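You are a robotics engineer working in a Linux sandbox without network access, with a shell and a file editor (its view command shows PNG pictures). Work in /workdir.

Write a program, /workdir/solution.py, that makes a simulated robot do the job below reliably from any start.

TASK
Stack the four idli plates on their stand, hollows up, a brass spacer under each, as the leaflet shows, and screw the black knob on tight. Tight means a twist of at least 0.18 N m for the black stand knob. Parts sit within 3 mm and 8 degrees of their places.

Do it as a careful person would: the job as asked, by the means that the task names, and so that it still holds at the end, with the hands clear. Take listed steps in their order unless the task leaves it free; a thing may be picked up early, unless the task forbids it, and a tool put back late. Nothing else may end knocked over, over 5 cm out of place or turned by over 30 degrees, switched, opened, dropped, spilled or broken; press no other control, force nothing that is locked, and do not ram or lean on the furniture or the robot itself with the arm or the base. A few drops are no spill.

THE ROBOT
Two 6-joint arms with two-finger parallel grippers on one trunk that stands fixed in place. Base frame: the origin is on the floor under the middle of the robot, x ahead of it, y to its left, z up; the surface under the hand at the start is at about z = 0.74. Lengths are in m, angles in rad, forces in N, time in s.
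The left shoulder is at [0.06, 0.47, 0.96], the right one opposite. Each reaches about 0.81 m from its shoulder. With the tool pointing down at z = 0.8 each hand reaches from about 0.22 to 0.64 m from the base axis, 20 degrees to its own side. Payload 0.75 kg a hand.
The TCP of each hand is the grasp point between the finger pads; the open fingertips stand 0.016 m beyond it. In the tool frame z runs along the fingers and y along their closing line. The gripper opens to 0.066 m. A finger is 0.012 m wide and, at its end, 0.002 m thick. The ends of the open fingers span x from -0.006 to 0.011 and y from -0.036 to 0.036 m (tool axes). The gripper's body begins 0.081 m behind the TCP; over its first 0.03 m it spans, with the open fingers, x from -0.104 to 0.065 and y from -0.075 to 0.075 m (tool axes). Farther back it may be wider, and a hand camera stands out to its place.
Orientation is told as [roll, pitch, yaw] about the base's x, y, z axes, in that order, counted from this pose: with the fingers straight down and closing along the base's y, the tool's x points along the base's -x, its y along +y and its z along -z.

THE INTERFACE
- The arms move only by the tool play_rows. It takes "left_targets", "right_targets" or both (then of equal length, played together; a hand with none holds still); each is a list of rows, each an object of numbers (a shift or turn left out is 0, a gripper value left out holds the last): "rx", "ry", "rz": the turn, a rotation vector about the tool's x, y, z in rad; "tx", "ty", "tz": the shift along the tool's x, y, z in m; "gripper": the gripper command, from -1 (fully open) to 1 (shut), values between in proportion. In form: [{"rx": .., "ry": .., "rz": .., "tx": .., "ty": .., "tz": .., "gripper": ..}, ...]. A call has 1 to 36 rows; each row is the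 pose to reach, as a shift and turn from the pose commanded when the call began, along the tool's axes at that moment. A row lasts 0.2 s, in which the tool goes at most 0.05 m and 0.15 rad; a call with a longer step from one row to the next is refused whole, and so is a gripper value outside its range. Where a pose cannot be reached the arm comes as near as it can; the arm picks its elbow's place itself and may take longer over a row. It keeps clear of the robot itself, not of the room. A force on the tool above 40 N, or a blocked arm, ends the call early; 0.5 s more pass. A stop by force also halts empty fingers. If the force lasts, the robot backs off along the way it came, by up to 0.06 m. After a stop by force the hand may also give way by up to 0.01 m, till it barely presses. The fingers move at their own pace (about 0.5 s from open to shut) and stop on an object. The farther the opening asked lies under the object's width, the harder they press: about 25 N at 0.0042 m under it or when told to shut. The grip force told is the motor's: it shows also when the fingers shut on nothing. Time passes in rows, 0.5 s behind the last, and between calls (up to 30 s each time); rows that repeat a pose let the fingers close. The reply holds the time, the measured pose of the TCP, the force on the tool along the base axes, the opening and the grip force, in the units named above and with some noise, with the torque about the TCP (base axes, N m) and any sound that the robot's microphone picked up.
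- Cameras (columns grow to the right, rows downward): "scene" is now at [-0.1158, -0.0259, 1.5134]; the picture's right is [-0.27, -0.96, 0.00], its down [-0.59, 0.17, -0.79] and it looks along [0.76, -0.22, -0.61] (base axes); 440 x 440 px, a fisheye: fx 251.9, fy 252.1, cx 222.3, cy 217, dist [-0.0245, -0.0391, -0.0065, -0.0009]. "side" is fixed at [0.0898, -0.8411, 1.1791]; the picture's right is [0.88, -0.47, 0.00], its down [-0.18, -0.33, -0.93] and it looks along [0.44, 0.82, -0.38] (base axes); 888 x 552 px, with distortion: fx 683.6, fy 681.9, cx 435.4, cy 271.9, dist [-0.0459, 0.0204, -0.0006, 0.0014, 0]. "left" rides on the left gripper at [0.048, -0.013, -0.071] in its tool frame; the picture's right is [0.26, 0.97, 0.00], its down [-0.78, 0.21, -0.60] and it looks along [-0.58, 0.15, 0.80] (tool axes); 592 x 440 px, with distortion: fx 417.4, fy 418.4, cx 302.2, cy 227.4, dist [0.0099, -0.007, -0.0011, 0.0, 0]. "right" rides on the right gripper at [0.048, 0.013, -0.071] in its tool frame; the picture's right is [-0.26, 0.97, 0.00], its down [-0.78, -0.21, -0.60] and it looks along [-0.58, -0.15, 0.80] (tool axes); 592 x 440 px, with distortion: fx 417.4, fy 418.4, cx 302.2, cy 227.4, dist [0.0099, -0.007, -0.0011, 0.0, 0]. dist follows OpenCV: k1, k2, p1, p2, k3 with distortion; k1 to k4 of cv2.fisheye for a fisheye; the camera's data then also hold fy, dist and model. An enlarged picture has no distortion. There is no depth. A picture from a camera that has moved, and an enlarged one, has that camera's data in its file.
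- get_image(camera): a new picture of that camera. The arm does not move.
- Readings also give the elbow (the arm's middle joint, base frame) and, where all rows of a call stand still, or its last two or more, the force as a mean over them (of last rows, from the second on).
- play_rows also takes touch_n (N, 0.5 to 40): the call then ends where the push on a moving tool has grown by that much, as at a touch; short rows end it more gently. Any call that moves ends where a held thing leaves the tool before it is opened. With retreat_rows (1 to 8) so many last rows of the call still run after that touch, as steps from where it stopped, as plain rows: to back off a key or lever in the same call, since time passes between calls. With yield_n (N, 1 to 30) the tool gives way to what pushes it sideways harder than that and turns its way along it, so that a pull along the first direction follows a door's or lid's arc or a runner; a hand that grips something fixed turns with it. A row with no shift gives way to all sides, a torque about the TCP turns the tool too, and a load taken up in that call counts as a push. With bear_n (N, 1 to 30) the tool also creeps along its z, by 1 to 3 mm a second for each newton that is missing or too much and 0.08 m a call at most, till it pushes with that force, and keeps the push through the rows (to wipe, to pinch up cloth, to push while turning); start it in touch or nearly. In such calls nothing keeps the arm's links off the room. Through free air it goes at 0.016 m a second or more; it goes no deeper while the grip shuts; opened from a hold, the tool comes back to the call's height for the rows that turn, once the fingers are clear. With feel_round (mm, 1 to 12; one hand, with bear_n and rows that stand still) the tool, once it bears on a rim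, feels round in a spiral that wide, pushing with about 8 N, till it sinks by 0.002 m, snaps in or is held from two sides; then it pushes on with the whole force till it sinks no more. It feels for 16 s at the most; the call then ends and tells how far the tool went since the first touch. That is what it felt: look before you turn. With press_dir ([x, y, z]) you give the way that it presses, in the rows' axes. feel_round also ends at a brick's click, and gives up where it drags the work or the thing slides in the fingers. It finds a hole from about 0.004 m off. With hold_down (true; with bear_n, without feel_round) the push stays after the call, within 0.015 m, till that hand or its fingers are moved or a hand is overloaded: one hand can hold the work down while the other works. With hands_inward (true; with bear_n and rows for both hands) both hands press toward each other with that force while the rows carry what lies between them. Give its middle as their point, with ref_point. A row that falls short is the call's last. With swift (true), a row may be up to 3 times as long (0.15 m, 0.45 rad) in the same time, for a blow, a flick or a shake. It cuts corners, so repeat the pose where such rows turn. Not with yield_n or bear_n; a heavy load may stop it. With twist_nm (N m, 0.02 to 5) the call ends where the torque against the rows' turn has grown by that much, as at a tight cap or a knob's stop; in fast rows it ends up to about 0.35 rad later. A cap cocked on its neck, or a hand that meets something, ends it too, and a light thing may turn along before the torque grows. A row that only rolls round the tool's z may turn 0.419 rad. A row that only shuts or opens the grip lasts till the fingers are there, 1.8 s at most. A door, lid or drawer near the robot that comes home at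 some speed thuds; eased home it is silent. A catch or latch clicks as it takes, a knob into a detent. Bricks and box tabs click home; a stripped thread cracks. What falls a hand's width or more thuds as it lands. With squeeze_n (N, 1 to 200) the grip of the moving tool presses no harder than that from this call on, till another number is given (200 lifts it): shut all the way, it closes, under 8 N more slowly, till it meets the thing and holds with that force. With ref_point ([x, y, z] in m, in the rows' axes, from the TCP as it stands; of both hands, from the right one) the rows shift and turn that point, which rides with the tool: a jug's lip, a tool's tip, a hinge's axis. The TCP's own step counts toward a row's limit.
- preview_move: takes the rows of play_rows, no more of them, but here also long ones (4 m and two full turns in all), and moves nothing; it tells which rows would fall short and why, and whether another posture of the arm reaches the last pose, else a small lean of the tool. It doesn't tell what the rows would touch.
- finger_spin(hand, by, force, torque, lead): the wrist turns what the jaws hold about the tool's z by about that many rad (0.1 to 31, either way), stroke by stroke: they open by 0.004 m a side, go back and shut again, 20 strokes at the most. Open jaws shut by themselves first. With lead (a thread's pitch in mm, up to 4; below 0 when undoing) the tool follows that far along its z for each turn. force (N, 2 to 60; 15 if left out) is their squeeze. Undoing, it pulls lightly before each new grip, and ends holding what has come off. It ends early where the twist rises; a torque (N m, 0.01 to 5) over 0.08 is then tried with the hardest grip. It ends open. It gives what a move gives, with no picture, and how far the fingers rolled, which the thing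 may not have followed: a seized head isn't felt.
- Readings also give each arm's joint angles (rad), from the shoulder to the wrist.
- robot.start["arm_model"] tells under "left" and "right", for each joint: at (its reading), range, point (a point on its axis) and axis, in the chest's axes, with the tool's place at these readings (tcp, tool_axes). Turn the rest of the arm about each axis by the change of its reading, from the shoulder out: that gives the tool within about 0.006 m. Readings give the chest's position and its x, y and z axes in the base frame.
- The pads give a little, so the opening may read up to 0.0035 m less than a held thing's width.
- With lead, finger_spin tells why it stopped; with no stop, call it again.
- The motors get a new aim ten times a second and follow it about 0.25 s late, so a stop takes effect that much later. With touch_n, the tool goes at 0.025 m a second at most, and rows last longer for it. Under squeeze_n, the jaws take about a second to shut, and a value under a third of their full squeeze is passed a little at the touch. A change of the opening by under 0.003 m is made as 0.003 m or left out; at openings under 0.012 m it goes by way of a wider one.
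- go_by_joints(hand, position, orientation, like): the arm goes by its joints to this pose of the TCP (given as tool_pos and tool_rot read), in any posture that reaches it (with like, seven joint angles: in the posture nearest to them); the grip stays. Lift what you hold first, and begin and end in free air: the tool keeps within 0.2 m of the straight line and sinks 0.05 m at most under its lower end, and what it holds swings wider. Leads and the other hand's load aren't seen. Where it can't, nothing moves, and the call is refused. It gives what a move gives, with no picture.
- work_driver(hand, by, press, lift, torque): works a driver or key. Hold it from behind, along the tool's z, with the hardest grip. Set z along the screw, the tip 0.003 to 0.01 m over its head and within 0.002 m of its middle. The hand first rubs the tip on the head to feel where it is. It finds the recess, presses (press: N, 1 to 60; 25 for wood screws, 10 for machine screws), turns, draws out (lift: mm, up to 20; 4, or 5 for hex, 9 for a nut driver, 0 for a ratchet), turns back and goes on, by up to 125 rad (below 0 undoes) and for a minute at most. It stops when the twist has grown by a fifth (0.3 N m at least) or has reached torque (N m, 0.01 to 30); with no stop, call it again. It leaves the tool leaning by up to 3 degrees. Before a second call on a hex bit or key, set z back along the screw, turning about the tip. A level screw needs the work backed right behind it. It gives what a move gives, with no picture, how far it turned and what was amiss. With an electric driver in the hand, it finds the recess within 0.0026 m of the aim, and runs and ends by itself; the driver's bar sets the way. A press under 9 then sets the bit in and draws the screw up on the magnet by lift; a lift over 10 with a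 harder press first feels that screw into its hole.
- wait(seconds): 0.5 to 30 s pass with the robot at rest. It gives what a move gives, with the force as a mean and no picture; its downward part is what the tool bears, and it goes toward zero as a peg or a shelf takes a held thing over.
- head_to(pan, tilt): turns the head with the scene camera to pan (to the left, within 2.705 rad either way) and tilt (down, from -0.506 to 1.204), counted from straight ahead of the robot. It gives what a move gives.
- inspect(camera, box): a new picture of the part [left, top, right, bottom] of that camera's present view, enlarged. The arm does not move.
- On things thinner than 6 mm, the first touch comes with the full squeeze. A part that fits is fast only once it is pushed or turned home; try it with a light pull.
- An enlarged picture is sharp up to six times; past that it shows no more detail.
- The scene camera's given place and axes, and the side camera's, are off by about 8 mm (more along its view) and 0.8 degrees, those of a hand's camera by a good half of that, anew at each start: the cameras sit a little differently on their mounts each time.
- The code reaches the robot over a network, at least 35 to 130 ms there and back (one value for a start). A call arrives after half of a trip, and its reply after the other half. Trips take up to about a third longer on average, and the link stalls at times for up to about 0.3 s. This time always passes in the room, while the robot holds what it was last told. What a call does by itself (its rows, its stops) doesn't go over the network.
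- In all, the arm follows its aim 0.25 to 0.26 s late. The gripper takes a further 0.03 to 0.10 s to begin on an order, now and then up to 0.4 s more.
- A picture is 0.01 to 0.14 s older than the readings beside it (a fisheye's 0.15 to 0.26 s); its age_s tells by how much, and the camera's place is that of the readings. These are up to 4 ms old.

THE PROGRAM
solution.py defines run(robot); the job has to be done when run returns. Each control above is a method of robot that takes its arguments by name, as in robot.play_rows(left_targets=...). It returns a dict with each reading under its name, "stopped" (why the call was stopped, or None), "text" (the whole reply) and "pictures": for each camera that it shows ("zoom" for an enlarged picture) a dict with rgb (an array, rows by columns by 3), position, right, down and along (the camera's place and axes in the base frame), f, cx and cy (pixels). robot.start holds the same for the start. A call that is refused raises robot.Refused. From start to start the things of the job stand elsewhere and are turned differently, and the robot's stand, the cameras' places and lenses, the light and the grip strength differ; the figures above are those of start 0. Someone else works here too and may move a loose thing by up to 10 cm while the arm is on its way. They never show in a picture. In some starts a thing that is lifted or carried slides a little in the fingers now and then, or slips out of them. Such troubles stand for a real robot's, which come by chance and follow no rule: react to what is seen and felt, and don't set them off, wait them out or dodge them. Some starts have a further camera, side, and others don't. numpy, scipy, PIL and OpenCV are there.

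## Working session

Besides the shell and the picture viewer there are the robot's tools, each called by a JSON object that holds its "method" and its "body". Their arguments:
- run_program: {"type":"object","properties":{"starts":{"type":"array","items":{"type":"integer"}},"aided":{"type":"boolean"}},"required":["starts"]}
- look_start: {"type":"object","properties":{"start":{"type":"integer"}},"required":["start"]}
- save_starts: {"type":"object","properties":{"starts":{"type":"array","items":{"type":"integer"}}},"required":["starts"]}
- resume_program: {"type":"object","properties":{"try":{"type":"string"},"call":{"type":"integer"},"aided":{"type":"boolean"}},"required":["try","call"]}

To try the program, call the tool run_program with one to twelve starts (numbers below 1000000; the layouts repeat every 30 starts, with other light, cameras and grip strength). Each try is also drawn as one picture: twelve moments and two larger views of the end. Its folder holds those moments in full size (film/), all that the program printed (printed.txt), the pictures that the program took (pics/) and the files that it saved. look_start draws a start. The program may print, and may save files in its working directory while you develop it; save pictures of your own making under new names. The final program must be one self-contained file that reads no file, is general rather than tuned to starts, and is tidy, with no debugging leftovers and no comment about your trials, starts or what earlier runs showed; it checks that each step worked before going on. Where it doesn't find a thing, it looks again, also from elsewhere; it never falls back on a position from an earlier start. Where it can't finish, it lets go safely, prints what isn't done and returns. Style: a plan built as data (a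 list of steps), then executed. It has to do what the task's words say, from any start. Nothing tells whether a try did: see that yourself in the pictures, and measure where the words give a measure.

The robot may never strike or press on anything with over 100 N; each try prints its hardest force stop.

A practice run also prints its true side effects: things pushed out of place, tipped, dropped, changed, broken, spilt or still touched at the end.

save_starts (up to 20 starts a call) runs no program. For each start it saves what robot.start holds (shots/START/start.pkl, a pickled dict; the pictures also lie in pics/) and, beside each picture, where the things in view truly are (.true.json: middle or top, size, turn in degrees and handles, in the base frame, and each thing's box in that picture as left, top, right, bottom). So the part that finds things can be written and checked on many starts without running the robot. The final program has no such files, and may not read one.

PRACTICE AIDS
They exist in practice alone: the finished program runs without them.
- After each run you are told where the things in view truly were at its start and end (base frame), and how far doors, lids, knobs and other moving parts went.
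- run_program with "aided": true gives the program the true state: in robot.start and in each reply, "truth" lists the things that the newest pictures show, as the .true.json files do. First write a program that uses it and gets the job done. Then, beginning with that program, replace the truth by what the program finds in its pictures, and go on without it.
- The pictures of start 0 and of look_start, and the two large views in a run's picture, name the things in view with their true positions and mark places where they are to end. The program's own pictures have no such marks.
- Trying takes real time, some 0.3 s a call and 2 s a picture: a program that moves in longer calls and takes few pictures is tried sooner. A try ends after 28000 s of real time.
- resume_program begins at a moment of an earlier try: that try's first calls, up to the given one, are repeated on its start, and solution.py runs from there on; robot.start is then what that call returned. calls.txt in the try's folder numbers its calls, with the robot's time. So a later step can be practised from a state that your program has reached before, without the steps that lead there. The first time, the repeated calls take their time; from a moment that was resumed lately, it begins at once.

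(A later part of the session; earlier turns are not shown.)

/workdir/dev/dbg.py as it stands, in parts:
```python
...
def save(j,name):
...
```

```bash
cd /workdir; cat src/50_arm.py src/55_head.py; ls runs/068_start126/pics | awk -F_ '$1>=478 && $1<=535' | tr '\n' ' '
```

```text
# ---------------------------------------------------------------- the arms

SIDES = ('left', 'right')
JOINTS = [0, 1, 3, 4, 5, 6]
OPEN = 0.066
WRIST = 0.2                              # from the wrist's middle to the TCP
SLACK = np.array([0.003, 0.010, 0.0045, 0.0035, 0.0035, 0.003])     # friction's dead band in each joint
HAND = np.array([[x, y, z] for y in (-0.075, 0, 0.075) for x, z in ((-0.035, -0.081), (0.035, -0.081))]
                + [[-0.104, y, -0.096] for y in (-0.021, 0.021)] + [[0.07, y, -0.07] for y in (-0.03, 0.03)]
                + [[x, y, z] for x in (-0.03, 0.03) for y in (-0.03, 0.03) for z in (-0.14, -0.2)])
TRUNK_FRONT, TRUNK_TOP = 0.18, 0.85      # the robot lets no point of a hand come both nearer and lower than this
CAMERA_PLACE = {'left': np.array([0.0484, -0.01285, -0.0706]), 'right': np.array([0.0484, 0.01285, -0.0706])}
CAMERA_AXES = {'left': turn([-0.54376, -0.41816, 1.26407]), 'right': turn([-0.44824, -0.58211, 1.75944])}


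class Chain:
    """An arm's kinematics, from the model that the robot tells."""

    def __init__(self, start, side):
        model = start['arm_model'][side]
        chest, chest_axes = np.array(start['chest position']), np.array(start['chest axes']).T
        self.at = np.array(model['at'])[JOINTS]
        self.range = np.array(model['range'])[JOINTS]
        self.points = np.array(model['point'])[JOINTS] @ chest_axes.T + chest
        self.axes = np.array([unit(chest_axes @ model['axis'][j]) for j in JOINTS])
        self.tcp = chest_axes @ model['tcp'] + chest
        self.tool = Rotation.from_matrix(chest_axes @ np.array(model['tool_axes']).T).as_matrix()
        self.shoulder = self.points[1]
        self.sign = np.sign(self.axes[0, 2])
        self.reach = sum(np.linalg.norm(self.points[a] - self.points[b]) for a, b in ((1, 2), (2, 4)))

    def forward(self, q):
        """The tool's place and axes, and each joint's point and axis."""
        R, t = np.eye(3), np.zeros(3)
        points, axes = [], []
        for point, axis, angle in zip(self.points, self.axes, q - self.at):
            points.append(R @ point + t)
            axes.append(R @ axis)
            step = turn(axis * angle)
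            t, R = t + R @ (point - step @ point), R @ step
        return R @ self.tcp + t, R @ self.tool, np.array(points), np.array(axes)

    def error(self, q, p, R):
        """How far a pose lies from that of q, and the Jacobian at q."""
        here, axes_here, points, axes = self.forward(q)
        return np.r_[p - here, turn_of(R @ axes_here.T)], np.vstack([np.cross(axes, here - points).T, axes.T])

    def inverse(self, p, R, seed=None):
        """Joint angles for a pose, or None."""
        if np.linalg.norm(p - WRIST * R[:, 2] - self.shoulder) > self.reach - 0.003:
            return None
        if seed is None:
            bearing = azimuth_of(p - WRIST * R[:, 2] - self.shoulder)
            seed = [self.sign * bearing, 0.2, 1.7, 0, 1.2, self.sign * wrap(bearing - heading_of(R))]
        q = np.array(seed, float)
        for _ in range(40):
            e, J = self.error(q, p, R)
            if np.abs(e).max() < 2e-5:
                return q
            step = np.linalg.solve(J.T @ J + 1e-5 * np.eye(6), J.T @ e)
            q = np.clip(q + step * min(1, 0.4 / np.abs(step).max()), self.range[:, 0] + 0.08, self.range[:, 1] - 0.08)
        return None


class Arm(Eye):
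    """One arm with its camera. Poses are true ones: the motors' readings with the offsets that
    the arm has learned from its own pictures."""

    def __init__(self, body, side):
        self.body, self.side = body, side
        self.chain = Chain(body.now, side)
        self.offsets, self.mount, self.finger_mount = np.zeros(6), np.zeros(6), np.zeros(6)
        self.lag = np.zeros(6)           # how far the command is reckoned to lie ahead of the motors
        self.sightings = []
        self.held, self.origin = None, None      # the held thing in tool axes, and as it stood before
        self.lens = View(body.now['pictures'][side])
        self.read()

    def read(self):
        """Joint angles from the last reply, refined by the finer reading of the TCP's place."""
        now = self.body.now
        q = np.array(now[self.side + '_joint angles'])[JOINTS]
        R = Rotation.from_euler('xyz', now[self.side + '_tool_rot']).as_matrix() @ hand_frame(0, 0)
        e, J = self.chain.error(q, np.array(now[self.side + '_tool_pos']), R)
        weight = np.array([4, 4, 4, 0.6, 0.6, 0.6]) ** 2
        self.q = q + np.linalg.solve(J.T @ (weight[:, None] * J) + 0.3 * np.eye(6), J.T @ (weight * e))
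        self.opening, self.squeeze = now[self.side + '_gripper_width'], now[self.side + '_gripper_force']
        self.push = now[self.side + '_force'][2]

    def pose(self, q=None):
        return self.chain.forward((self.q if q is None else q) + self.offsets)[:2]

    def joints_for(self, p, R, seed=None):
        q = self.chain.inverse(p, R, None if seed is None else seed + self.offsets)
        return None if q is None else q - self.offsets

    def strain(self, *poses):
        """How awkward these poses are, for a straight wrist or elbow or a hand close to the trunk;
        endless if one is out of reach."""
        joints = [self.joints_for(*pose) for pose in poses]
        if any(q is None or q[2] < 0.35 for q in joints):
            return math.inf
        x, _, z = np.vstack([p + HAND @ R.T for p, R, *_ in map(self.chain.forward, joints)]).T
        cramped = max(np.minimum(TRUNK_FRONT - x, TRUNK_TOP - z).max(), 0)
        return 1000 * cramped + sum(15 * max(0.4 - q[4], 0) + 3 * max(0.9 - q[2], 0) for q in joints)

    def bearing(self, point):
        return azimuth_of(point - self.chain.shoulder)

    def camera(self, p, R, mount=None):
        mount = self.mount if mount is None else mount
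        return p + R @ (CAMERA_PLACE[self.side] + mount[:3]), R @ turn(mount[3:]) @ CAMERA_AXES[self.side]

    def viewpoint(self, target, azimuth, elevation, distance):
        """The tool pose from which the camera looks at target along azimuth, down by elevation."""
        along = CAMERA_AXES[self.side][:, 2]
        tilt = math.acos(math.sin(elevation) / math.hypot(along[0], along[2])) - math.atan2(-along[0], along[2])
        R = hand_frame(azimuth - azimuth_of(hand_frame(0, tilt) @ along), tilt)
        return target - distance * R @ along - R @ CAMERA_PLACE[self.side], R

    def look(self, points=None):
        """A picture, enlarged to what holds the points if any are given."""
        p, R = self.pose()
        self.lens.pos, self.lens.R = self.camera(p, R)
        view = self.body.picture(self.side, None if points is None else self.lens.box_round(points))
        view.pos, view.R = self.lens.pos, self.lens.R
        view.hands = [(*arm.pose(), arm.opening) for arm in self.body.arms.values()]
        return view

    # Learning the offsets

    def note_fingers(self, view):
        pose = view.pos, view.R, view.hands
        view.pos, view.R, view.hands = CAMERA_PLACE[self.side], CAMERA_AXES[self.side], []
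        mount = find_mount(view, self.opening)
        view.pos, view.R, view.hands = pose
        return mount

    def note_plate(self, view, plate, name, height):
        """Keeps a sighting of a plate that lies level at this height; name ties sightings of one plate together."""
        self.sightings.append((self.q, view.R.T @ (plate.base - view.pos), view.R.T @ plate.axes, name, height))

    def learn(self):
        """Fits the joints' and the camera's offsets so that all sightings agree."""
        names = sorted({s[3] for s in self.sightings})

        def seen(x):
            rows = []
            for q, base, axes, _, _ in self.sightings:
                eye, eye_axes = self.camera(*self.chain.forward(q + x[:6])[:2], x[6:12])
                axes = eye_axes @ axes
                rows.append(np.r_[eye + eye_axes @ base, axes[:2, 2], azimuth_of(axes[:, 0])])
            return np.array(rows)

        def residual(x):
            rows, out = seen(x), []
            for name in names:
                mine = [i for i, s in enumerate(self.sightings) if s[3] == name]
                group = rows[mine]
                group[:, 5] = wrap(group[:, 5] - group[0, 5], THIRD)
                mean = group.mean(0)
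                out.append(((group - mean) / [4e-4, 4e-4, 4e-4, 0.002, 0.002, 0.003]).ravel())
                out.append([(mean[2] - self.sightings[mine[0]][4]) / 5e-4, mean[3] / 0.002, mean[4] / 0.002])
            return np.concatenate(out)

        prior = np.r_[self.offsets[0], np.zeros(5), self.finger_mount]
        spread = [1e-4, 0.01, 0.01, 0.045, 0.03, 0.04, 3e-4, 3e-4, 4e-4, 0.003, 0.003, 0.003]
        x, r = robust_fit(residual, np.r_[self.offsets, self.mount], prior, spread, 7)
        self.offsets, self.mount = x[:6], x[6:]
        return np.median(np.abs(r))

    # Moving

    def track(self, waypoints, step=0.035, spin=0.13):
        """Joint angles, one set a row, along straight lines through the waypoints (place, axes)."""
        q, path = self.q, []
        p0, R0 = self.pose()
        for p1, R1 in waypoints:
            aside = [wrap(heading_of(R) - self.bearing(p)) for p, R in ((p0, R0), (p1, R1))]
            swing = aside[1] - aside[0] + wrap(self.bearing(p1) - self.bearing(p0))
            rest = turn_of(turn(-UP * swing) @ R1 @ R0.T)
            n = max(1, math.ceil(np.linalg.norm(p1 - p0) / step), math.ceil(math.hypot(swing, np.linalg.norm(rest)) / spin))
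            for s in np.arange(1, n + 1) / n:
                q = self.joints_for(p0 + s * (p1 - p0), turn(UP * swing * s) @ turn(rest * s) @ R0, q)
                if q is None:
                    raise Trouble(f'the {self.side} arm cannot reach {np.round(p1, 3)}')
                path.append(q)
            p0, R0 = p1, R1
        return path

    def rows(self, path):
        """Rows for play_rows; each joint is aimed beyond its goal by its dead band."""
        start = self.q + self.lag
        aims, last, lag = [start], self.q, self.lag
        for q in path:
            lag = np.clip(lag + 2 * (q - last), -SLACK, SLACK)
            aims.append(q + lag)
            last = q
        poses = [self.chain.forward(start)[:2]]
        for a, b in zip(aims, aims[1:]):
            (p0, R0), (p1, R1) = poses[-1], self.chain.forward(b)[:2]
            n = 1 + int(max(np.linalg.norm(p1 - p0) / 0.048, np.linalg.norm(turn_of(R0.T @ R1)) / 0.145))
            poses += [self.chain.forward(a + (b - a) * (i + 1) / n)[:2] for i in range(n)]
        return poses, aims[-1]

    def go(self, *waypoints, step=0.035, opening=None, hold=0, **options):
        path = self.track(waypoints, step)
        return self.body.play({self: path + path[-1:] * hold}, opening, **options)

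    def within_reach(self, p, R):
        """This place, drawn in toward the shoulder as far as the reach needs."""
        inward = unit(flat(self.chain.shoulder - p))
        return next((p + d * inward for d in np.arange(0, 0.2, 0.005)
                     if np.linalg.norm(p + d * inward - WRIST * R[:, 2] - self.chain.shoulder) < self.chain.reach - 0.015), p)

    def raised(self, p, R, height):
        """This pose at another height, drawn in and turned toward straight down as far as the joints need."""
        upright = turn_of(hand_frame(heading_of(R), 0) @ R.T)
        for share in (0, 0.25, 0.5, 0.75, 1):
            S = turn(share * upright) @ R
            place = self.within_reach(np.r_[p[:2], height], S)
            q = self.joints_for(place, S)
            if q is not None and q[4] < self.chain.range[4, 1] - 0.2:
                break
        return place, S

    def over(self, p, R, height):
        """Waypoints up to a height, across at it, and down to a pose."""
        return [self.raised(*pose, height) for pose in (self.pose(), (p, R)) if pose[0][2] < height] + [(p, R)]

    def nudge(self, point, shift, R):
        """Shifts a point of the tool a little, with the joints that answer best, and turns the tool toward R."""
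        p, now = self.pose()
        J = self.chain.error(self.q + self.offsets, p, now)[1]
        J[:3] += np.cross(J[3:].T, now @ point).T
        weight = 1 / np.array([3e-4, 3e-4, 6e-4, 0.015, 0.015, 0.015])
        A, e = weight[:, None] * J, weight * np.r_[shift, turn_of(R @ now.T)]
        step = np.linalg.solve(A.T @ A + np.diag((0.3 * SLACK / SLACK.min() ** 2) ** 2 * 0.1), A.T @ e)
        return self.body.play({self: [self.q + step]})

    def point(self, point):
        p, R = self.pose()
        return p + R @ point

    def settle(self, point, target, R, across, upright, tries=12):
        """Nudges until a point of the tool lies at target, within so much across and upright,
        or the tool bears on something."""
        for _ in range(tries):
            miss = target - self.point(point)
            if math.hypot(*miss[:2]) < across and abs(miss[2]) < upright or miss[2] < 0 and self.push > 12:
                break
            self.nudge(point, 0.8 * miss * [1, 1, abs(miss[2]) > 0.5 * upright], R)
        return target - self.point(point)

    def swing(self, centre, angle, **options):
        """Turns the tool about the vertical through centre, by this angle or as far as the joints allow.
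        Returns how far it meant to turn, and why it was stopped."""
        p, R = self.pose()
        path, tilted = [self.q], R[2, 2] > -0.998
        count = math.ceil(abs(angle) / 0.1)
        for n in range(count):
            S = turn(UP * angle * (n + 1) / count)
            q = self.joints_for(centre + S @ (p - centre), S @ R, path[-1])
            if q is None or abs(q[5]) > max(2.7, abs(self.q[5])) or tilted and q[2] < min(0.6, path[-1][2]):
                break
            path.append(q)
        angle *= (len(path) - 1) / count
        if tilted or len(path) == 1:
            return angle, self.body.play({self: path[1:] or path}, **options)
        count = math.ceil(abs(angle) / 0.3)
        rows = [{'rz': -angle * (n + 1) / count} for n in range(count)]
        return angle, self.body.rows({self.side + '_targets': rows}, **options)

    def pressing(self, force):
        """Options for play_rows that make the tool press straight down."""
        return {'bear_n': force, 'press_dir': (-self.pose()[1][2]).tolist()}

    def twist(self):
        """The torque about the vertical that the wrist's last joint bears."""
        along = self.chain.forward(self.q)[1][:, 2]
        return float(np.array(self.body.now[self.side + '_torque']) @ along / along[2])

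    def stay(self, rows, opening=None, **options):
        return self.body.play({self: [self.q] * rows}, opening, **options)


class Body:
    """The robot: its last readings, its arms, and the calls that move them."""

    def __init__(self, robot):
        self.robot, self.now = robot, robot.start
        self.arms = {side: Arm(self, side) for side in SIDES}

    def call(self, name, **arguments):
        try:
            self.now = getattr(self.robot, name)(**arguments)
        except self.robot.Refused as refusal:
            raise Trouble(f'{name} was refused: {refusal}')
        for arm in self.arms.values():
            arm.read()
        return self.now

    def picture(self, camera, box=None):
        if box is None:
            return View(self.robot.get_image(camera=camera)['pictures'][camera])
        return View(self.robot.inspect(camera=camera, box=box)['pictures']['zoom'])

    def rows(self, targets, **options):
        """Plays rows. Only a stop on the twist that was asked for is in order; it is returned."""
        stopped = self.call('play_rows', **targets, **options)['stopped']
        if stopped:
            for side in SIDES:
                self.arms[side].lag *= side + '_targets' not in targets
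            if 'twist_nm' not in options or 'torque' not in stopped:
                raise Trouble(stopped)
        return stopped

    def play(self, paths, opening=None, **options):
        """Plays joint paths on one arm or both. Returns why it was stopped, or None."""
        plans = {arm: arm.rows(path) for arm, path in paths.items()}
        short = {arm: np.abs(np.array(path) - arm.q).max() < 0.03 for arm, path in paths.items()}
        count = max(len(poses) for poses, _ in plans.values()) - 1
        for first in range(0, count, 36):
            targets = {}
            for arm, (poses, _) in plans.items():
                poses = poses + poses[-1:] * (count + 1 - len(poses))
                p0, R0 = poses[first]
                rows = [dict(zip(('tx', 'ty', 'tz', 'rx', 'ry', 'rz'), map(float, np.r_[R0.T @ (p - p0), turn_of(R0.T @ R)])))
                        for p, R in poses[first + 1:first + 37]]
                if opening is not None:
                    rows[0]['gripper'] = float(np.clip(1 - 2 * opening / OPEN, -1, 1))
                targets[arm.side + '_targets'] = rows
            if self.rows(targets, **options):
                return self.now['stopped']
        for arm, (_, aim) in plans.items():
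            arm.lag = np.clip(aim - (arm.q if short[arm] else paths[arm][-1]), -SLACK, SLACK)
        return None


# ---------------------------------------------------------------- the head

class Head(Eye):
    """The scene camera, with the offset of its mount as learned from what the hands saw."""

    def __init__(self, body):
        self.body, self.mount, self.lens = body, np.zeros(6), None

    def aim(self, pan, tilt):
        self.body.call('head_to', pan=pan, tilt=tilt)
        self.lens = self.look()

    def look(self, points=None):
        view = self.body.picture('scene', None if points is None else self.lens.box_round(points))
        view.told = view.pos, view.R
        self.correct(view, self.mount)
        view.hands = [(*arm.pose(), arm.opening) for arm in self.body.arms.values()]
        return view

    @staticmethod
    def correct(view, mount):
        p, R = view.told
        view.pos, view.R = p + R @ mount[:3], R @ turn(mount[3:])

    def table(self):
        boxes = [np.array([[x, y + side, TABLE] for x in (NEAR + 0.06, FAR - 0.08) for side in (-0.23, 0.23)])
                 for y in (-0.4, 0, 0.4)]
        return mosaic([self.look()] + [self.look(box) for box in boxes])

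    def agree(self, pairs):
        """Sets the mount's offset and the arms' turn about their bases so that all see the things in
        the same places. Each pair is an arm, a thing as that arm saw it, and as the head saw it."""
        arms = list(self.body.arms.values())

        def residual(x):
            self.correct(self.lens, x[:6])
            out = []
            for arm, by_arm, by_head in pairs:
                pivot = arm.chain.points[0]
                point = pivot + turn(arm.chain.axes[0] * x[6 + arms.index(arm)]) @ (by_arm.at(MIDDLE[by_arm.kind]) - pivot)
                out.append((self.lens.R.T @ unit(point - self.lens.pos) - by_head.ray) / 0.001)
            return np.concatenate(out)

        x, r = robust_fit(residual, np.zeros(8), np.zeros(8), [0.008] * 3 + [0.014] * 3 + [0.02] * 2, 8)
        self.mount = x[:6]
        self.correct(self.lens, self.mount)
        for arm, change in zip(arms, x[6:]):
            arm.offsets[0] += change
        return np.abs(r).max()


478_zoom.json 478_zoom.png 479_zoom.json 479_zoom.png 480_zoom.json 480_zoom.png 482_zoom.json 482_zoom.png 484_zoom.json 484_zoom.png 486_zoom.json 486_zoom.png 488_zoom.json 488_zoom.png 489_zoom.json 489_zoom.png 492_zoom.json 492_zoom.png 493_zoom.json 493_zoom.png 495_zoom.json 495_zoom.png 497_zoom.json 497_zoom.png 500_left.json 500_left.png 502_zoom.json 502_zoom.png 519_zoom.json 519_zoom.png 520_left.json 520_left.png 527_scene.json 527_scene.png 528_scene.json 528_scene.png 529_zoom.json 529_zoom.png 530_zoom.json 530_zoom.png 531_zoom.json 531_zoom.png 532_zoom.json 532_zoom.png 533_zoom.json 533_zoom.png 534_zoom.json 534_zoom.png 535_zoom.json 535_zoom.png 
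```

```bash
cd /workdir; python3 - <<'E'
from PIL import Image
import glob,os
d='runs/068_start126/pics/'
fs=sorted(glob.glob(d+'*.png'),key=lambda f:int(os.path.basename(f).split('_')[0]))
sel=[f for f in fs if 527<=int(os.path.basename(f).split('_')[0])<=575]
print([os.path.basename(f) for f in sel])
ims=[Image.open(f).convert('RGB') for f in sel]
pick=[1,3,5]+list(range(len(ims)-13,len(ims)))
W=Image.new('RGB',(4*400,4*300))
for i,k in enumerate(pick[:16]):
    im=ims[k].copy(); im.thumbnail((400,300)); W.paste(im,((i%4)*400,(i//4)*300))
W.save('/tmp/m.png')
E
cat dev/dbg.py | head -60; cat dev/s10.py; cat dev/build.sh; cat dev/full.py
```

```text
['527_scene.png', '528_scene.png', '529_zoom.png', '530_zoom.png', '531_zoom.png', '532_zoom.png', '533_zoom.png', '534_zoom.png', '535_zoom.png', '536_zoom.png', '537_zoom.png', '538_zoom.png', '539_zoom.png', '540_zoom.png', '541_zoom.png', '542_zoom.png', '543_zoom.png', '544_zoom.png', '545_zoom.png', '547_zoom.png', '549_zoom.png', '551_zoom.png', '553_zoom.png', '554_zoom.png', '556_zoom.png', '558_zoom.png', '559_zoom.png', '561_zoom.png', '572_zoom.png', '573_zoom.png', '574_zoom.png', '575_zoom.png']
import pickle, time, sys, traceback
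np.set_printoptions(precision=4, suppress=True, linewidth=200, legacy='1.25')
def truth(d,name): return [t for t in d['truth'] if name in t['name']]
REC=[]; LOG=[]; CALLS=[0]
def rec(tag,view=None,**k):
    d=dict(tag=tag,call=CALLS[0],**k)
    if view is not None:
        d['view']=dict(png=cv2.imencode('.png',view.rgb.astype(np.uint8))[1],position=view.pos,right=view.R[:,0],down=view.R[:,1],along=view.R[:,2],f=view.f[0],fy=view.f[1],cx=view.c[0],cy=view.c[1],dist=view.dist,model='fisheye' if view.fisheye else 'radial'); d['hands']=view.hands
    REC.append(d)
def dump():
    pickle.dump(REC,open('rec.pkl','wb')); open('log.txt','w').write('\n'.join(LOG)+'\n')
def mm(v): return np.round(np.asarray(v)*1e3,1)
def dg(v): return np.round(np.degrees(v),2)
def log(*a): LOG.append(f'{CALLS[0]} '+' '.join(f'{x:.4g}' if isinstance(x,float) else str(x) for x in a))
def _wrap_look(cls):
    old=cls.look
    def look(self,points=None):
        v=old(self,points); f=sys._getframe(1)
        loc={k:(dict(kind=x.kind,base=x.base.copy(),axes=x.axes.copy()) if isinstance(x,Thing) else x) for k,x in f.f_locals.items() if isinstance(x,(Thing,float,str)) or (isinstance(x,np.ndarray) and x.size<10)}
        rec(f.f_code.co_name,v,side=getattr(self,'side','head'),loc=loc,zoom=points is not None); return v
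    cls.look=look
_wrap_look(Arm); _wrap_look(Head)
def _wrap_count(name):
    old=getattr(Body,name)
    def f(self,*a,**k):
        CALLS[0]+=1; r=old(self,*a,**k)
        if name=='call' and r['stopped']: log('STOPPED',r['stopped'])
        return r
    setattr(Body,name,f)
_wrap_count('call'); _wrap_count('picture')
def guarded(f):
    def run(robot):
        try: f(robot)
        except Exception: log(traceback.format_exc()); print(traceback.format_exc()[-300:])
        finally: dump()
    return run
def save(j,name):
    r=j.body.robot; j.body.robot=None; top=getattr(j,'top',None); now=j.body.now; j.body.now={k:v for k,v in now.items() if k!='pictures'}
    def plain(o,seen):
        if isinstance(o,itertools.cycle): return ("val",None)
        if id(o) in seen: return ('ref',id(o))
        if type(o).__name__ in ('Job','Body','Arm','Head','Chain','View','Thing'):
            seen.add(id(o)); return ('obj',id(o),type(o).__name__,{k:plain(v.astype(np.uint8) if k=='rgb' else v,seen) for k,v in o.__dict__.items() if k not in ('tones','grey') and not (k=='points' and type(o).__name__=='View')})
        if isinstance(o,list): return ('list',[plain(v,seen) for v in o])
        if isinstance(o,tuple): return ('tuple',[plain(v,seen) for v in o])
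        if isinstance(o,dict): return ('dict',[(plain(k,seen),plain(v,seen)) for k,v in o.items()])
        return ('val',o)
    pickle.dump(plain(j,set()),open(f'state_{CALLS[0]:04d}_{name}.pkl','wb')); j.body.robot=r; j.body.now=now; open('log.txt','w').write('\n'.join(LOG)+'\n')
def restore(path,robot):
    objs={}
    def back(t):
        if t[0]=='ref': return objs[t[1]]
        if t[0]=='obj':
            o=objs[t[1]]=object.__new__(globals()[t[2]]); o.__dict__.update({k:back(v) for k,v in t[3].items()})
            if t[2]=='View':
                o.rgb=o.rgb.astype(np.float32); o.tones=np.log(o.rgb+40); o.grey=np.log(o.rgb.mean(2)+40)
                if hasattr(o,'seen'): o.points=mosaic([o]).points
            return o
        if t[0]=='list': return [back(v) for v in t[1]]
        if t[0]=='tuple': return tuple(back(v) for v in t[1])
import glob
def state(robot): return [t[1:3] for t in truths(robot,'spacer','orange') if t[1][1]<0]
def nearest(j,xy): return min((t for t in j.loose if t.kind=='spacer'),key=lambda t:np.linalg.norm(t.base[:2]-xy))
_settle=Arm.settle
def settle(self,*a,**k):
    r=_settle(self,*a,**k); log('   push',self.push,mm(r)); return r
Arm.settle=settle
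@guarded
def run(robot):
    j=fix(restore(glob.glob('/workdir/runs/061_start121/state_*_4.pkl')[0],robot)); arm=j.arms[1]
    log('START',state(robot))
    for rounds in range(2):
      for attempt in range(7):
        try:
            j.recover(); t=nearest(j,(0.41,-0.186))
            if rounds and not attempt: j.missed=[(t.base,hand_frame(h*DEG,0.4)) for h in (90,)]
            j.pick(arm,t); log('PICKED at',attempt); j.withdraw(); break
        except Trouble as t: log('TROUBLE',t)
      log('END',state(robot))
#!/bin/bash
cd /workdir; cat src/*.py dev/dbg.py "$@" > solution.py; python3 -c "import ast;ast.parse(open('solution.py').read())"
_carry=carry_out
def verdict(j):
    r=j.body.robot.get_image(camera='scene'); CALLS[0]+=1; T=r.get('truth',[]); T=T if isinstance(T,list) else T['things']
    P=sorted([t for t in T if 'plate' in t['name']],key=lambda t:t['centre'][2])
    log('VERDICT',[t['centre'][2] for t in P],'stagger',[round((b['yaw']-a['yaw'])%120-60) for a,b in zip(P,P[1:])],[(t['centre'][2],t['yaw']) for t in T if 'knob' in t['name'] or 'foot' in t['name']],'top',P[-1]['yaw'] if P else None)
def carry_out(job,text,*a):
    log('=====',text,job.body.now['time']); ok=_carry(job,text,*a)
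    if text.startswith('set the knob') or text.startswith('take the hands'): verdict(job)
    if ok and not text.startswith('stagger'): save(job,str([s[0] for s in PLAN].index(text)+1) if text!='let go' else 'x')
    return ok
run=guarded(run)
```

View /tmp/m.png

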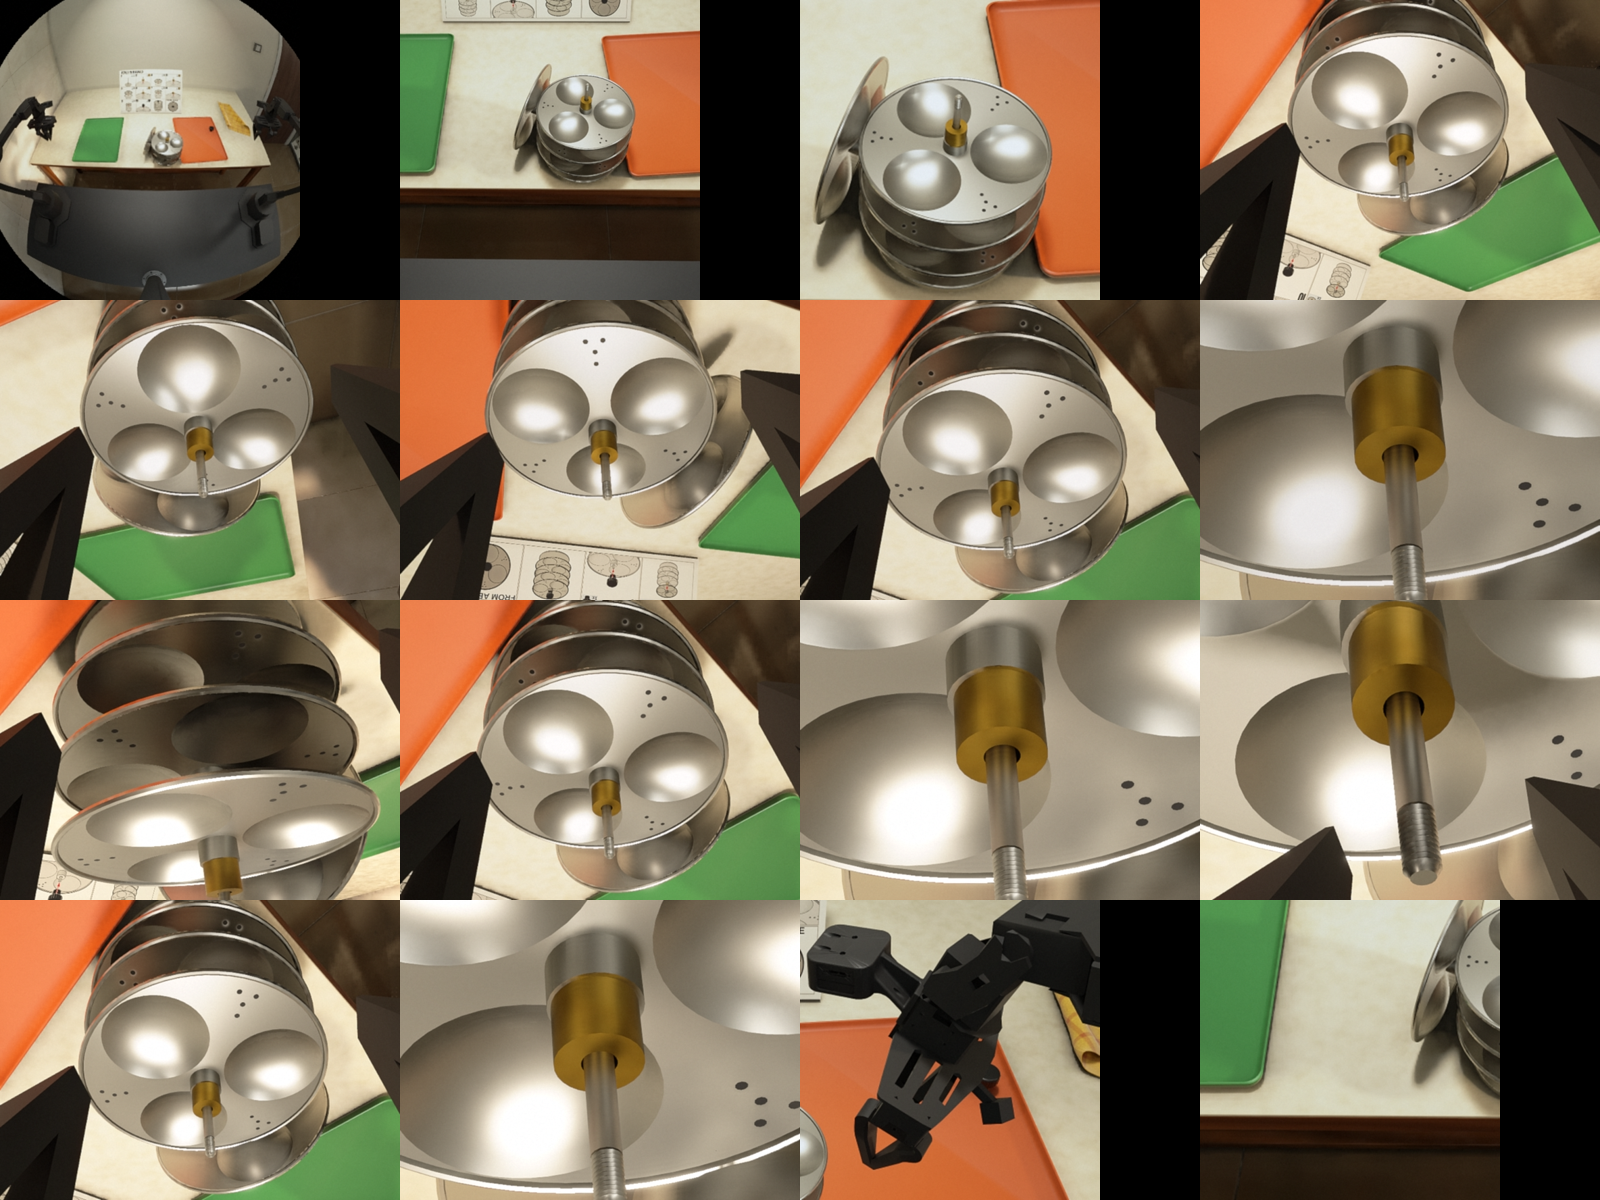

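```bash
cd /workdir; cat src/10_geometry.py | sed -n 12,90p; sed -n 1,222p src/20_camera.py; cat dev/pre.py; sed -n '/if isinstance(o,tuple): return (.tuple.,\[plain/,$p' dev/dbg.py | tail -18
```

```text
from scipy.ndimage import gaussian_filter1d
from scipy.spatial.transform import Rotation

# ---------------------------------------------------------------- geometry

UP = np.array([0.0, 0.0, 1.0])
LEVEL = np.eye(3)
THIRD = 2 * math.pi / 3
DEG = math.pi / 180


class Trouble(Exception):
    """A step did not work out."""


def unit(v):
    return np.asarray(v, float) / np.linalg.norm(v)


def wrap(angle, period=2 * math.pi):
    return (angle + period / 2) % period - period / 2


def flat(v):
    return np.array([v[0], v[1], 0.0])


def toward(azimuth):
    return np.array([math.cos(azimuth), math.sin(azimuth), 0.0])


def azimuth_of(v):
    return math.atan2(v[1], v[0])


def lean_of(v):
    return math.atan2(math.hypot(v[0], v[1]), v[2])


def turn(vector):
    """Rotation matrix of a rotation vector."""
    return cv2.Rodrigues(np.asarray(vector, float))[0]


def turn_of(R):
    return Rotation.from_matrix(R).as_rotvec()


def leaning(x, y):
    return turn([x, y, 0.0])


def frame_of(axis):
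    """The smallest rotation that takes the vertical to this axis."""
    return turn(toward(azimuth_of(axis) + math.pi / 2) * lean_of(axis))


def hand_frame(heading, tilt):
    """Tool axes with the fingers tilted from straight down toward heading, and closing across it."""
    return turn(UP * heading) @ turn([0, -tilt, 0]) @ np.diag([-1.0, 1.0, -1.0])


def heading_of(R):
    return math.atan2(-R[0, 1], R[1, 1])


def robust_fit(residual, start, prior, spread, rounds=6):
    """Gauss-Newton with Cauchy weights. Residuals are in units of their own scatter; the unknowns
    have the given prior values and spreads. Returns the unknowns and the residuals."""
    x, spread = np.array(start, float), np.asarray(spread, float)
    for _ in range(rounds):
        r = residual(x)
        J = np.array([(residual(x + step) - r) * 1e3 for step in np.diag(spread * 1e-3)]).T
        scale = max(2.0, 1.5 * np.median(np.abs(r))) if len(r) else 1.0
        w = 1 / (1 + (r / scale) ** 2)
        x = x - spread * np.linalg.solve(J.T @ (w[:, None] * J) + np.eye(len(x)), J.T @ (w * r) + (x - prior) / spread)
    return x, residual(x)


# ---------------------------------------------------------------- pictures

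class View:
    """One picture with its camera's model."""

    def __init__(self, picture):
        self.rgb = np.asarray(picture['rgb'], np.float32)
        self.h, self.w = self.rgb.shape[:2]
        self.pos = np.array(picture['position'], float)
        axes = np.array([picture['right'], picture['down'], picture['along']], float).T
        self.R = Rotation.from_matrix(axes).as_matrix()
        self.f = np.array([picture['f'], picture.get('fy', picture['f'])], float)
        self.c = np.array([picture['cx'], picture['cy']], float)
        self.dist = np.array(picture['dist'], float) if picture.get('dist') is not None else None
        self.fisheye = picture.get('model') == 'fisheye'
        self.tones = np.log(self.rgb + 40)
        self.grey = np.log(self.rgb.mean(2) + 40)
        self.hands = []

    def project(self, points):
        Q = (np.asarray(points, float) - self.pos) @ self.R
        xy = Q[..., :2] / np.maximum(Q[..., 2:], 1e-3)
        if self.dist is not None:
            k = self.dist
            r2 = (xy ** 2).sum(-1, keepdims=True)
            if self.fisheye:
                r = np.sqrt(r2) + 1e-12
                t = np.arctan(r)
                xy = xy * t * (1 + k[0] * t ** 2 + k[1] * t ** 4 + k[2] * t ** 6 + k[3] * t ** 8) / r
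            else:
                r2 = np.minimum(r2, 2.0)
                x, y = xy[..., :1], xy[..., 1:]
                skew = [2 * k[2] * x * y + k[3] * (r2 + 2 * x * x), k[2] * (r2 + 2 * y * y) + 2 * k[3] * x * y]
                xy = xy * (1 + k[0] * r2 + k[1] * r2 ** 2) + np.concatenate(skew, -1)
        return xy * self.f + self.c

    def pixels_per_metre(self, point):
        return self.f[0] / np.linalg.norm(point - self.pos)

    def inside(self, uv, margin=2):
        u, v = uv[..., 0], uv[..., 1]
        return (u > margin) & (u < self.w - 1 - margin) & (v > margin) & (v < self.h - 1 - margin)

    def shows(self, points):
        """Which points lie in the picture with no known finger in front of them."""
        seen = self.inside(self.project(points), 4)
        back = self.pos - points
        back = back / np.linalg.norm(back, axis=1, keepdims=True)
        rays = points[:, None] + back[:, None] * (0.001 * 1.09 ** np.arange(8, 70) - 0.001)[:, None]
        ahead = (rays - self.pos) @ self.R[:, 2] > 0
        for p, R, opening in self.hands:
            seen &= ~(in_fingers((rays - p) @ R, opening) & ahead).any(1)
        return seen

    def flattened(self, centre, half, res, axes=LEVEL):
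        """The picture resampled on a square of a plane, and which of it was seen."""
        g = np.arange(-half, half + res / 2, res)
        uv = self.project(centre + g[None, :, None] * axes[:, 0] + g[:, None, None] * axes[:, 1])
        shrink = res * self.pixels_per_metre(centre)
        source = cv2.GaussianBlur(self.rgb, (0, 0), 0.4 * shrink) if shrink > 1.3 else self.rgb
        return sample(source, uv), self.inside(uv)

    def box_round(self, points):
        """A box for inspect, shaped like the picture, that holds these points."""
        uv = self.project(points)
        size = np.array([self.w, self.h])
        half = size / 2 * np.clip(((uv.max(0) - uv.min(0)) / size).max(), 1 / 6, 1)
        middle = np.clip((uv.max(0) + uv.min(0)) / 2, half, size - half)
        return [int(round(v)) for v in (*(middle - half), *(middle + half))]


def sample(image, uv):
    points = np.asarray(uv, np.float32).reshape(-1, 2)
    padded = np.vstack([points, np.zeros((-len(points) % 1024, 2), np.float32)]).reshape(-1, 1024, 2)
    values = cv2.remap(image, padded, None, cv2.INTER_LINEAR, borderMode=cv2.BORDER_REPLICATE)
    return values.reshape(-1, *image.shape[2:])[:len(points)].reshape(uv.shape[:-1] + image.shape[2:])


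def ball(centre, radius):
    """Points on a sphere, to say what an enlarged picture has to hold."""
    d = np.array([[x, y, z] for x in (-1, 0, 1) for y in (-1, 0, 1) for z in (-1, 0, 1) if x or y or z], float)
    return centre + radius * d / np.linalg.norm(d, axis=1, keepdims=True)


# An outline model is an array of rows: a point, the edge's tangent there, and the outward direction.

def line_edges(a, b, outward, n):
    a, b = np.array(a, float), np.array(b, float)
    s = (np.arange(n)[:, None] + 0.5) / n
    return np.hstack([a + s * (b - a), np.tile(unit(b - a), (n, 1)), np.tile(outward, (n, 1))])


def arc_edges(centre, axes, r, z, n, first=0.0, last=2 * math.pi):
    a = first + (last - first) * (np.arange(n) + 0.5) / n
    outward = np.c_[np.cos(a), np.sin(a)] @ axes[:, :2].T
    tangent = np.c_[-np.sin(a), np.cos(a)] @ axes[:, :2].T
    return np.hstack([centre + r * outward + z * axes[:, 2], tangent, outward])


def facing(view, centre, axes, r):
    """The angles round a cylinder between which its wall faces the camera."""
    v = axes.T @ (view.pos - centre)
    half = math.acos(min(0.95, r / max(math.hypot(v[0], v[1]), 1e-6)))
    return azimuth_of(v) - half, azimuth_of(v) + half


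def near_edges(view, centre, axes, r, z, n):
    return arc_edges(centre, axes, r, z, n, *facing(view, centre, axes, r))


def far_edges(view, centre, axes, r, z, n):
    first, last = facing(view, centre, axes, r)
    return arc_edges(centre, axes, r, z, n, last, first + 2 * math.pi)


def wall_edges(view, centre, axes, r, low, high, n):
    sides = [axes @ toward(a) for a in facing(view, centre, axes, r)]
    return np.vstack([line_edges(centre + r * d + low * axes[:, 2], centre + r * d + high * axes[:, 2], d, n)
                      for d in sides])


def hull_edges(view, corners, n):
    """The outline of the convex body with these corners."""
    ring = corners[cv2.convexHull(np.float32(view.project(corners)), returnPoints=False)[:, 0]]
    ring = np.vstack([ring, ring[0]])
    length = np.r_[0, np.cumsum(np.linalg.norm(np.diff(view.project(ring), axis=0), axis=1))]
    points = np.array([np.interp(np.linspace(0, length[-1], 3 * n + 1), length, c) for c in ring.T]).T
    return np.hstack([points[1::3], points[2::3] - points[:-1:3], points[1::3] - corners.mean(0)])


def outline(view, edges):
    """Picture points and outward normals of an outline model."""
    uv = view.project(edges[:, :3])
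    t = view.project(edges[:, :3] + 1e-5 * edges[:, 3:6]) - uv
    normal = t[:, ::-1] * [1, -1] / (np.linalg.norm(t, axis=1, keepdims=True) + 1e-12)
    outward = view.project(edges[:, :3] + 1e-5 * edges[:, 6:9]) - uv
    return uv, normal * np.where((normal * outward).sum(1) < 0, -1, 1)[:, None]


def edge_steps(image, uv, normal, reach, smooth):
    """The offset along each normal to the best step within reach, and that step's height.
    In a grey image only steps from dark inside to light outside count."""
    s = np.arange(-reach - 3 * smooth, reach + 3 * smooth + 0.01, 0.5)
    line = uv[:, None] + s[:, None] * normal[:, None]
    aside = smooth * (normal[:, ::-1] * [1, -1])[:, None]
    profile = sum(sample(image, line + k * aside) for k in (-1, 0, 1)) / 3
    d = gaussian_filter1d(profile, 2 * smooth, axis=1, order=1, mode='nearest') * 5 * smooth
    d = np.maximum(d, 0) if image.ndim == 2 else np.sqrt((d ** 2).mean(2))
    peak = np.zeros(d.shape, bool)
    peak[:, 1:-1] = (d[:, 1:-1] >= d[:, :-2]) & (d[:, 1:-1] > d[:, 2:])
    score = np.where(peak & (np.abs(s) <= reach), np.sqrt(d) * np.exp(-0.5 * (s / reach) ** 2), 0)
    k = np.clip(score.argmax(1), 1, len(s) - 2)
    a, b, c = (d[np.arange(len(uv)), k + i] for i in (-1, 0, 1))
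    return s[k] + 0.5 * np.clip((c - a) / 2 / np.maximum(2 * b - a - c, 1e-9), -1, 1), b * (score.max(1) > 0)


def shift_scores(view, image, edges, shifts, blur, enough):
    """How well the outline lies on the picture's edges after each shift, from 0 to 1."""
    smooth = cv2.GaussianBlur(image, (0, 0), blur)
    gu, gv = (cv2.Sobel(smooth, -1, *order, ksize=1) * 1.25 * blur for order in ((1, 0), (0, 1)))
    normal = outline(view, edges)[1].astype(np.float32)
    nu, nv = (normal[:, i] if image.ndim == 2 else normal[:, i, None] for i in (0, 1))
    scores = []
    for batch in np.array_split(shifts, 1 + len(shifts) // 2000):
        uv = view.project(edges[:, :3] + batch[:, None])
        u, v = sample(gu, uv), sample(gv, uv)
        across, along = u * nu + v * nv, u * nv - v * nu
        if image.ndim == 3:
            across, along = np.sqrt((across ** 2).mean(2)), np.sqrt((along ** 2).mean(2))
        step = np.maximum(across - np.abs(along), 0)
        scores.append((step / (step + enough) * view.inside(uv)).mean(1))
    return np.concatenate(scores)


def grid(reach, step):
    axes = [np.arange(-round(r / step), round(r / step) + 1) * step for r in reach]
    return np.stack(np.meshgrid(*axes, indexing='ij'), -1).reshape(-1, 3)


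def fit_outline(view, image, model, start, prior, spread, reaches, least, smooth=1.0):
    """Draws model(x) onto the picture's edges. Returns x, and for each visible point of the
    outline whether an edge lies on it (nan for the hidden ones)."""
    x = np.array(start, float)
    for reach in reaches:
        edges = model(x)
        uv, normal = outline(view, edges)
        offset, height = edge_steps(image, uv, normal, reach, smooth)
        seen = view.shows(edges[:, :3])
        use = seen & (height > least)
        target = uv + offset[:, None] * normal
        scatter = max(0.3 * smooth, reach / 8)
        x, r = robust_fit(lambda x: ((view.project(model(x)[:, :3]) - target) * normal).sum(1)[use] / scatter,
                          x, prior, np.array(spread) / 3, 3)
    hits = np.where(seen, 0.0, np.nan)
    hits[use] = np.abs(r) * scatter < smooth
    return x, hits


def share(hits):
    seen = ~np.isnan(hits)
    return hits[seen].mean() if seen.sum() >= 0.25 * len(hits) else 0.0


def dark_spots(image, seen, sigma, least):
    """Centres and strengths of small round dark spots, strongest first."""
    G = cv2.GaussianBlur(np.log(image.mean(2) + 40), (0, 0), sigma)
    xx, yy = cv2.Sobel(G, -1, 2, 0, ksize=1) * sigma ** 2, cv2.Sobel(G, -1, 0, 2, ksize=1) * sigma ** 2
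    xy = cv2.Sobel(G, -1, 1, 1, ksize=3) * sigma ** 2 / 4
    weak = (xx + yy) / 2 - np.hypot((xx - yy) / 2, xy)
    S = np.sqrt(np.maximum(xx * yy - xy ** 2, 0)) * (weak > 0)
    peak = (S == cv2.dilate(S, np.ones((5, 5)))) & (weak > least) & (weak > 0.4 * S) & seen
    peak[[0, -1]] = peak[:, [0, -1]] = False
    y, x = np.nonzero(peak)
    order = np.argsort(-weak[y, x])[:300]
    y, x = y[order], x[order]

    def between(a, b):
        return np.clip((b - a) / 2 / np.maximum(2 * S[y, x] - a - b, 1e-9), -1, 1)

    return np.c_[x + between(S[y, x - 1], S[y, x + 1]), y + between(S[y - 1, x], S[y + 1, x])], weak[y, x]


import sys,json,glob,os
for f in sorted(glob.glob('/workdir/src/*.py')): exec(open(f).read())
exec(open('/workdir/dev/dbg.py').read())
sys.path.insert(0,'/workdir/dev')
from mont import mont
def load(path):
    d=json.load(open(path+'.json')); d['rgb']=cv2.imread(path+'.png')[:,:,::-1].copy(); return d
def recs(run,tag=None):
    out=[]
    for f in sorted(glob.glob(f'/workdir/runs/{run}*/rec.pkl')):
        for d in pickle.load(open(f,'rb')):
            if tag is None or d['tag']==tag: d['run']=f.split('/')[-2]; out.append(d)
    return out
def V(d):
    p=dict(d['view'])
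    if 'png' in p: p['rgb']=cv2.imdecode(p['png'],1)
    v=View(p); v.hands=d['hands']; return v
def bgr(v): return np.clip(v.rgb if hasattr(v,'rgb') else v,0,255).astype(np.uint8)[:,:,::-1].copy()
def draw(im,uv,col=(0,255,0),r=1,k=1):
    for u in np.reshape(uv,(-1,2)):
        if np.all(np.abs(u)<5000): cv2.circle(im,(int(round(((u[0]+0.5)*k-0.5)*16)),int(round(((u[1]+0.5)*k-0.5)*16))),int(r*16),col,-1,cv2.LINE_AA,4)
def counts(run):
    out=[]
    for l in open(f'/workdir/runs/{run}/log.txt'):
        if '=====' in l:
            w=l.split(); c=None
            if w[2]=='put': c=2*(int(w[4])-1)+(w[3]=='plate')
            if w[2]=='set': c=8
            if w[2]=='bring': c=0
            if c is not None: out.append((int(w[0]),c))
    return out
def count_at(d): return ([0]+[c for k,c in counts(d['run']) if k<d['call']])[-1]

def show(v,t,half=0.035,text=''):
    P=t.at(HEIGHT[t.kind]/2); uv=v.project(P); r=half*v.pixels_per_metre(P); k=200/r
    im=(255*(bgr(v)/255)**0.7).astype(np.uint8); M=np.float32([[k,0,200-uv[0]*k],[0,k,200-uv[1]*k]]); im=cv2.warpAffine(im,M,(540,400))
    draw(im,(v.project(tumbled_edges(v,t)[:,:3])-uv)*k+200,r=1.8); cv2.putText(im,text,(5,20),0,0.6,(255,255,0),2); return im
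def truths(robot,*names,camera='scene'):
    r=robot.get_image(camera=camera); CALLS[0]+=1; T=r.get('truth',[]); T=T if isinstance(T,list) else T['things']
    return [(t['name'][-6:],t['centre'],t['tilt'],t['yaw']) for t in T if any(n in t['name'] for n in names)]
def fix(j):
    if getattr(j,'area',None) is None: j.area=[np.array([0.29,-0.43]),np.array([0.55,0.32])]
    j.feel=itertools.cycle(FEEL); j.__dict__.setdefault('pan',0.0); j.__dict__.setdefault('missed',[]); j.__dict__.setdefault('rise',0.0); j.__dict__.setdefault('doubted',[])
    for t in j.loose: t.tumbled=False
    return j
def topple(j,arm,thing,place,aside=0.0,t0=-36,t1=47,drop=0.003,floor=TRAY):
    """practice only: takes an upright thing and lays it down on its side"""
    seen=j.look_at(arm,thing)
    def best(P,t,a0): return min((hand_frame(arm.bearing(P)+a,t*DEG) for a in np.arange(-2.6,2.6,0.2)),key=lambda R:arm.strain((P+0.015*UP,R),(P+0.07*UP,R))+0.3*abs(wrap(heading_of(R)-arm.bearing(P)-a0))+400*j.crowding(Thing('spacer',P),P+0.015*UP,R))
    R=best(seen.base,t0,0)
    j.lift(arm,j.grasp(arm,seen,R))
    S=best(np.r_[place[:2],floor+drop],t1,aside)
    c=arm.held.centre; p=np.r_[place[:2],floor+RADIUS[thing.kind]+drop]-S@c
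    j.travel(arm,p+0.04*UP,S); arm.go((p,S),step=0.005); arm.settle(c,p+S@c,S,0.002,0.002,4)
    j.let_go(arm,TRAY+0.09); j.park()
```

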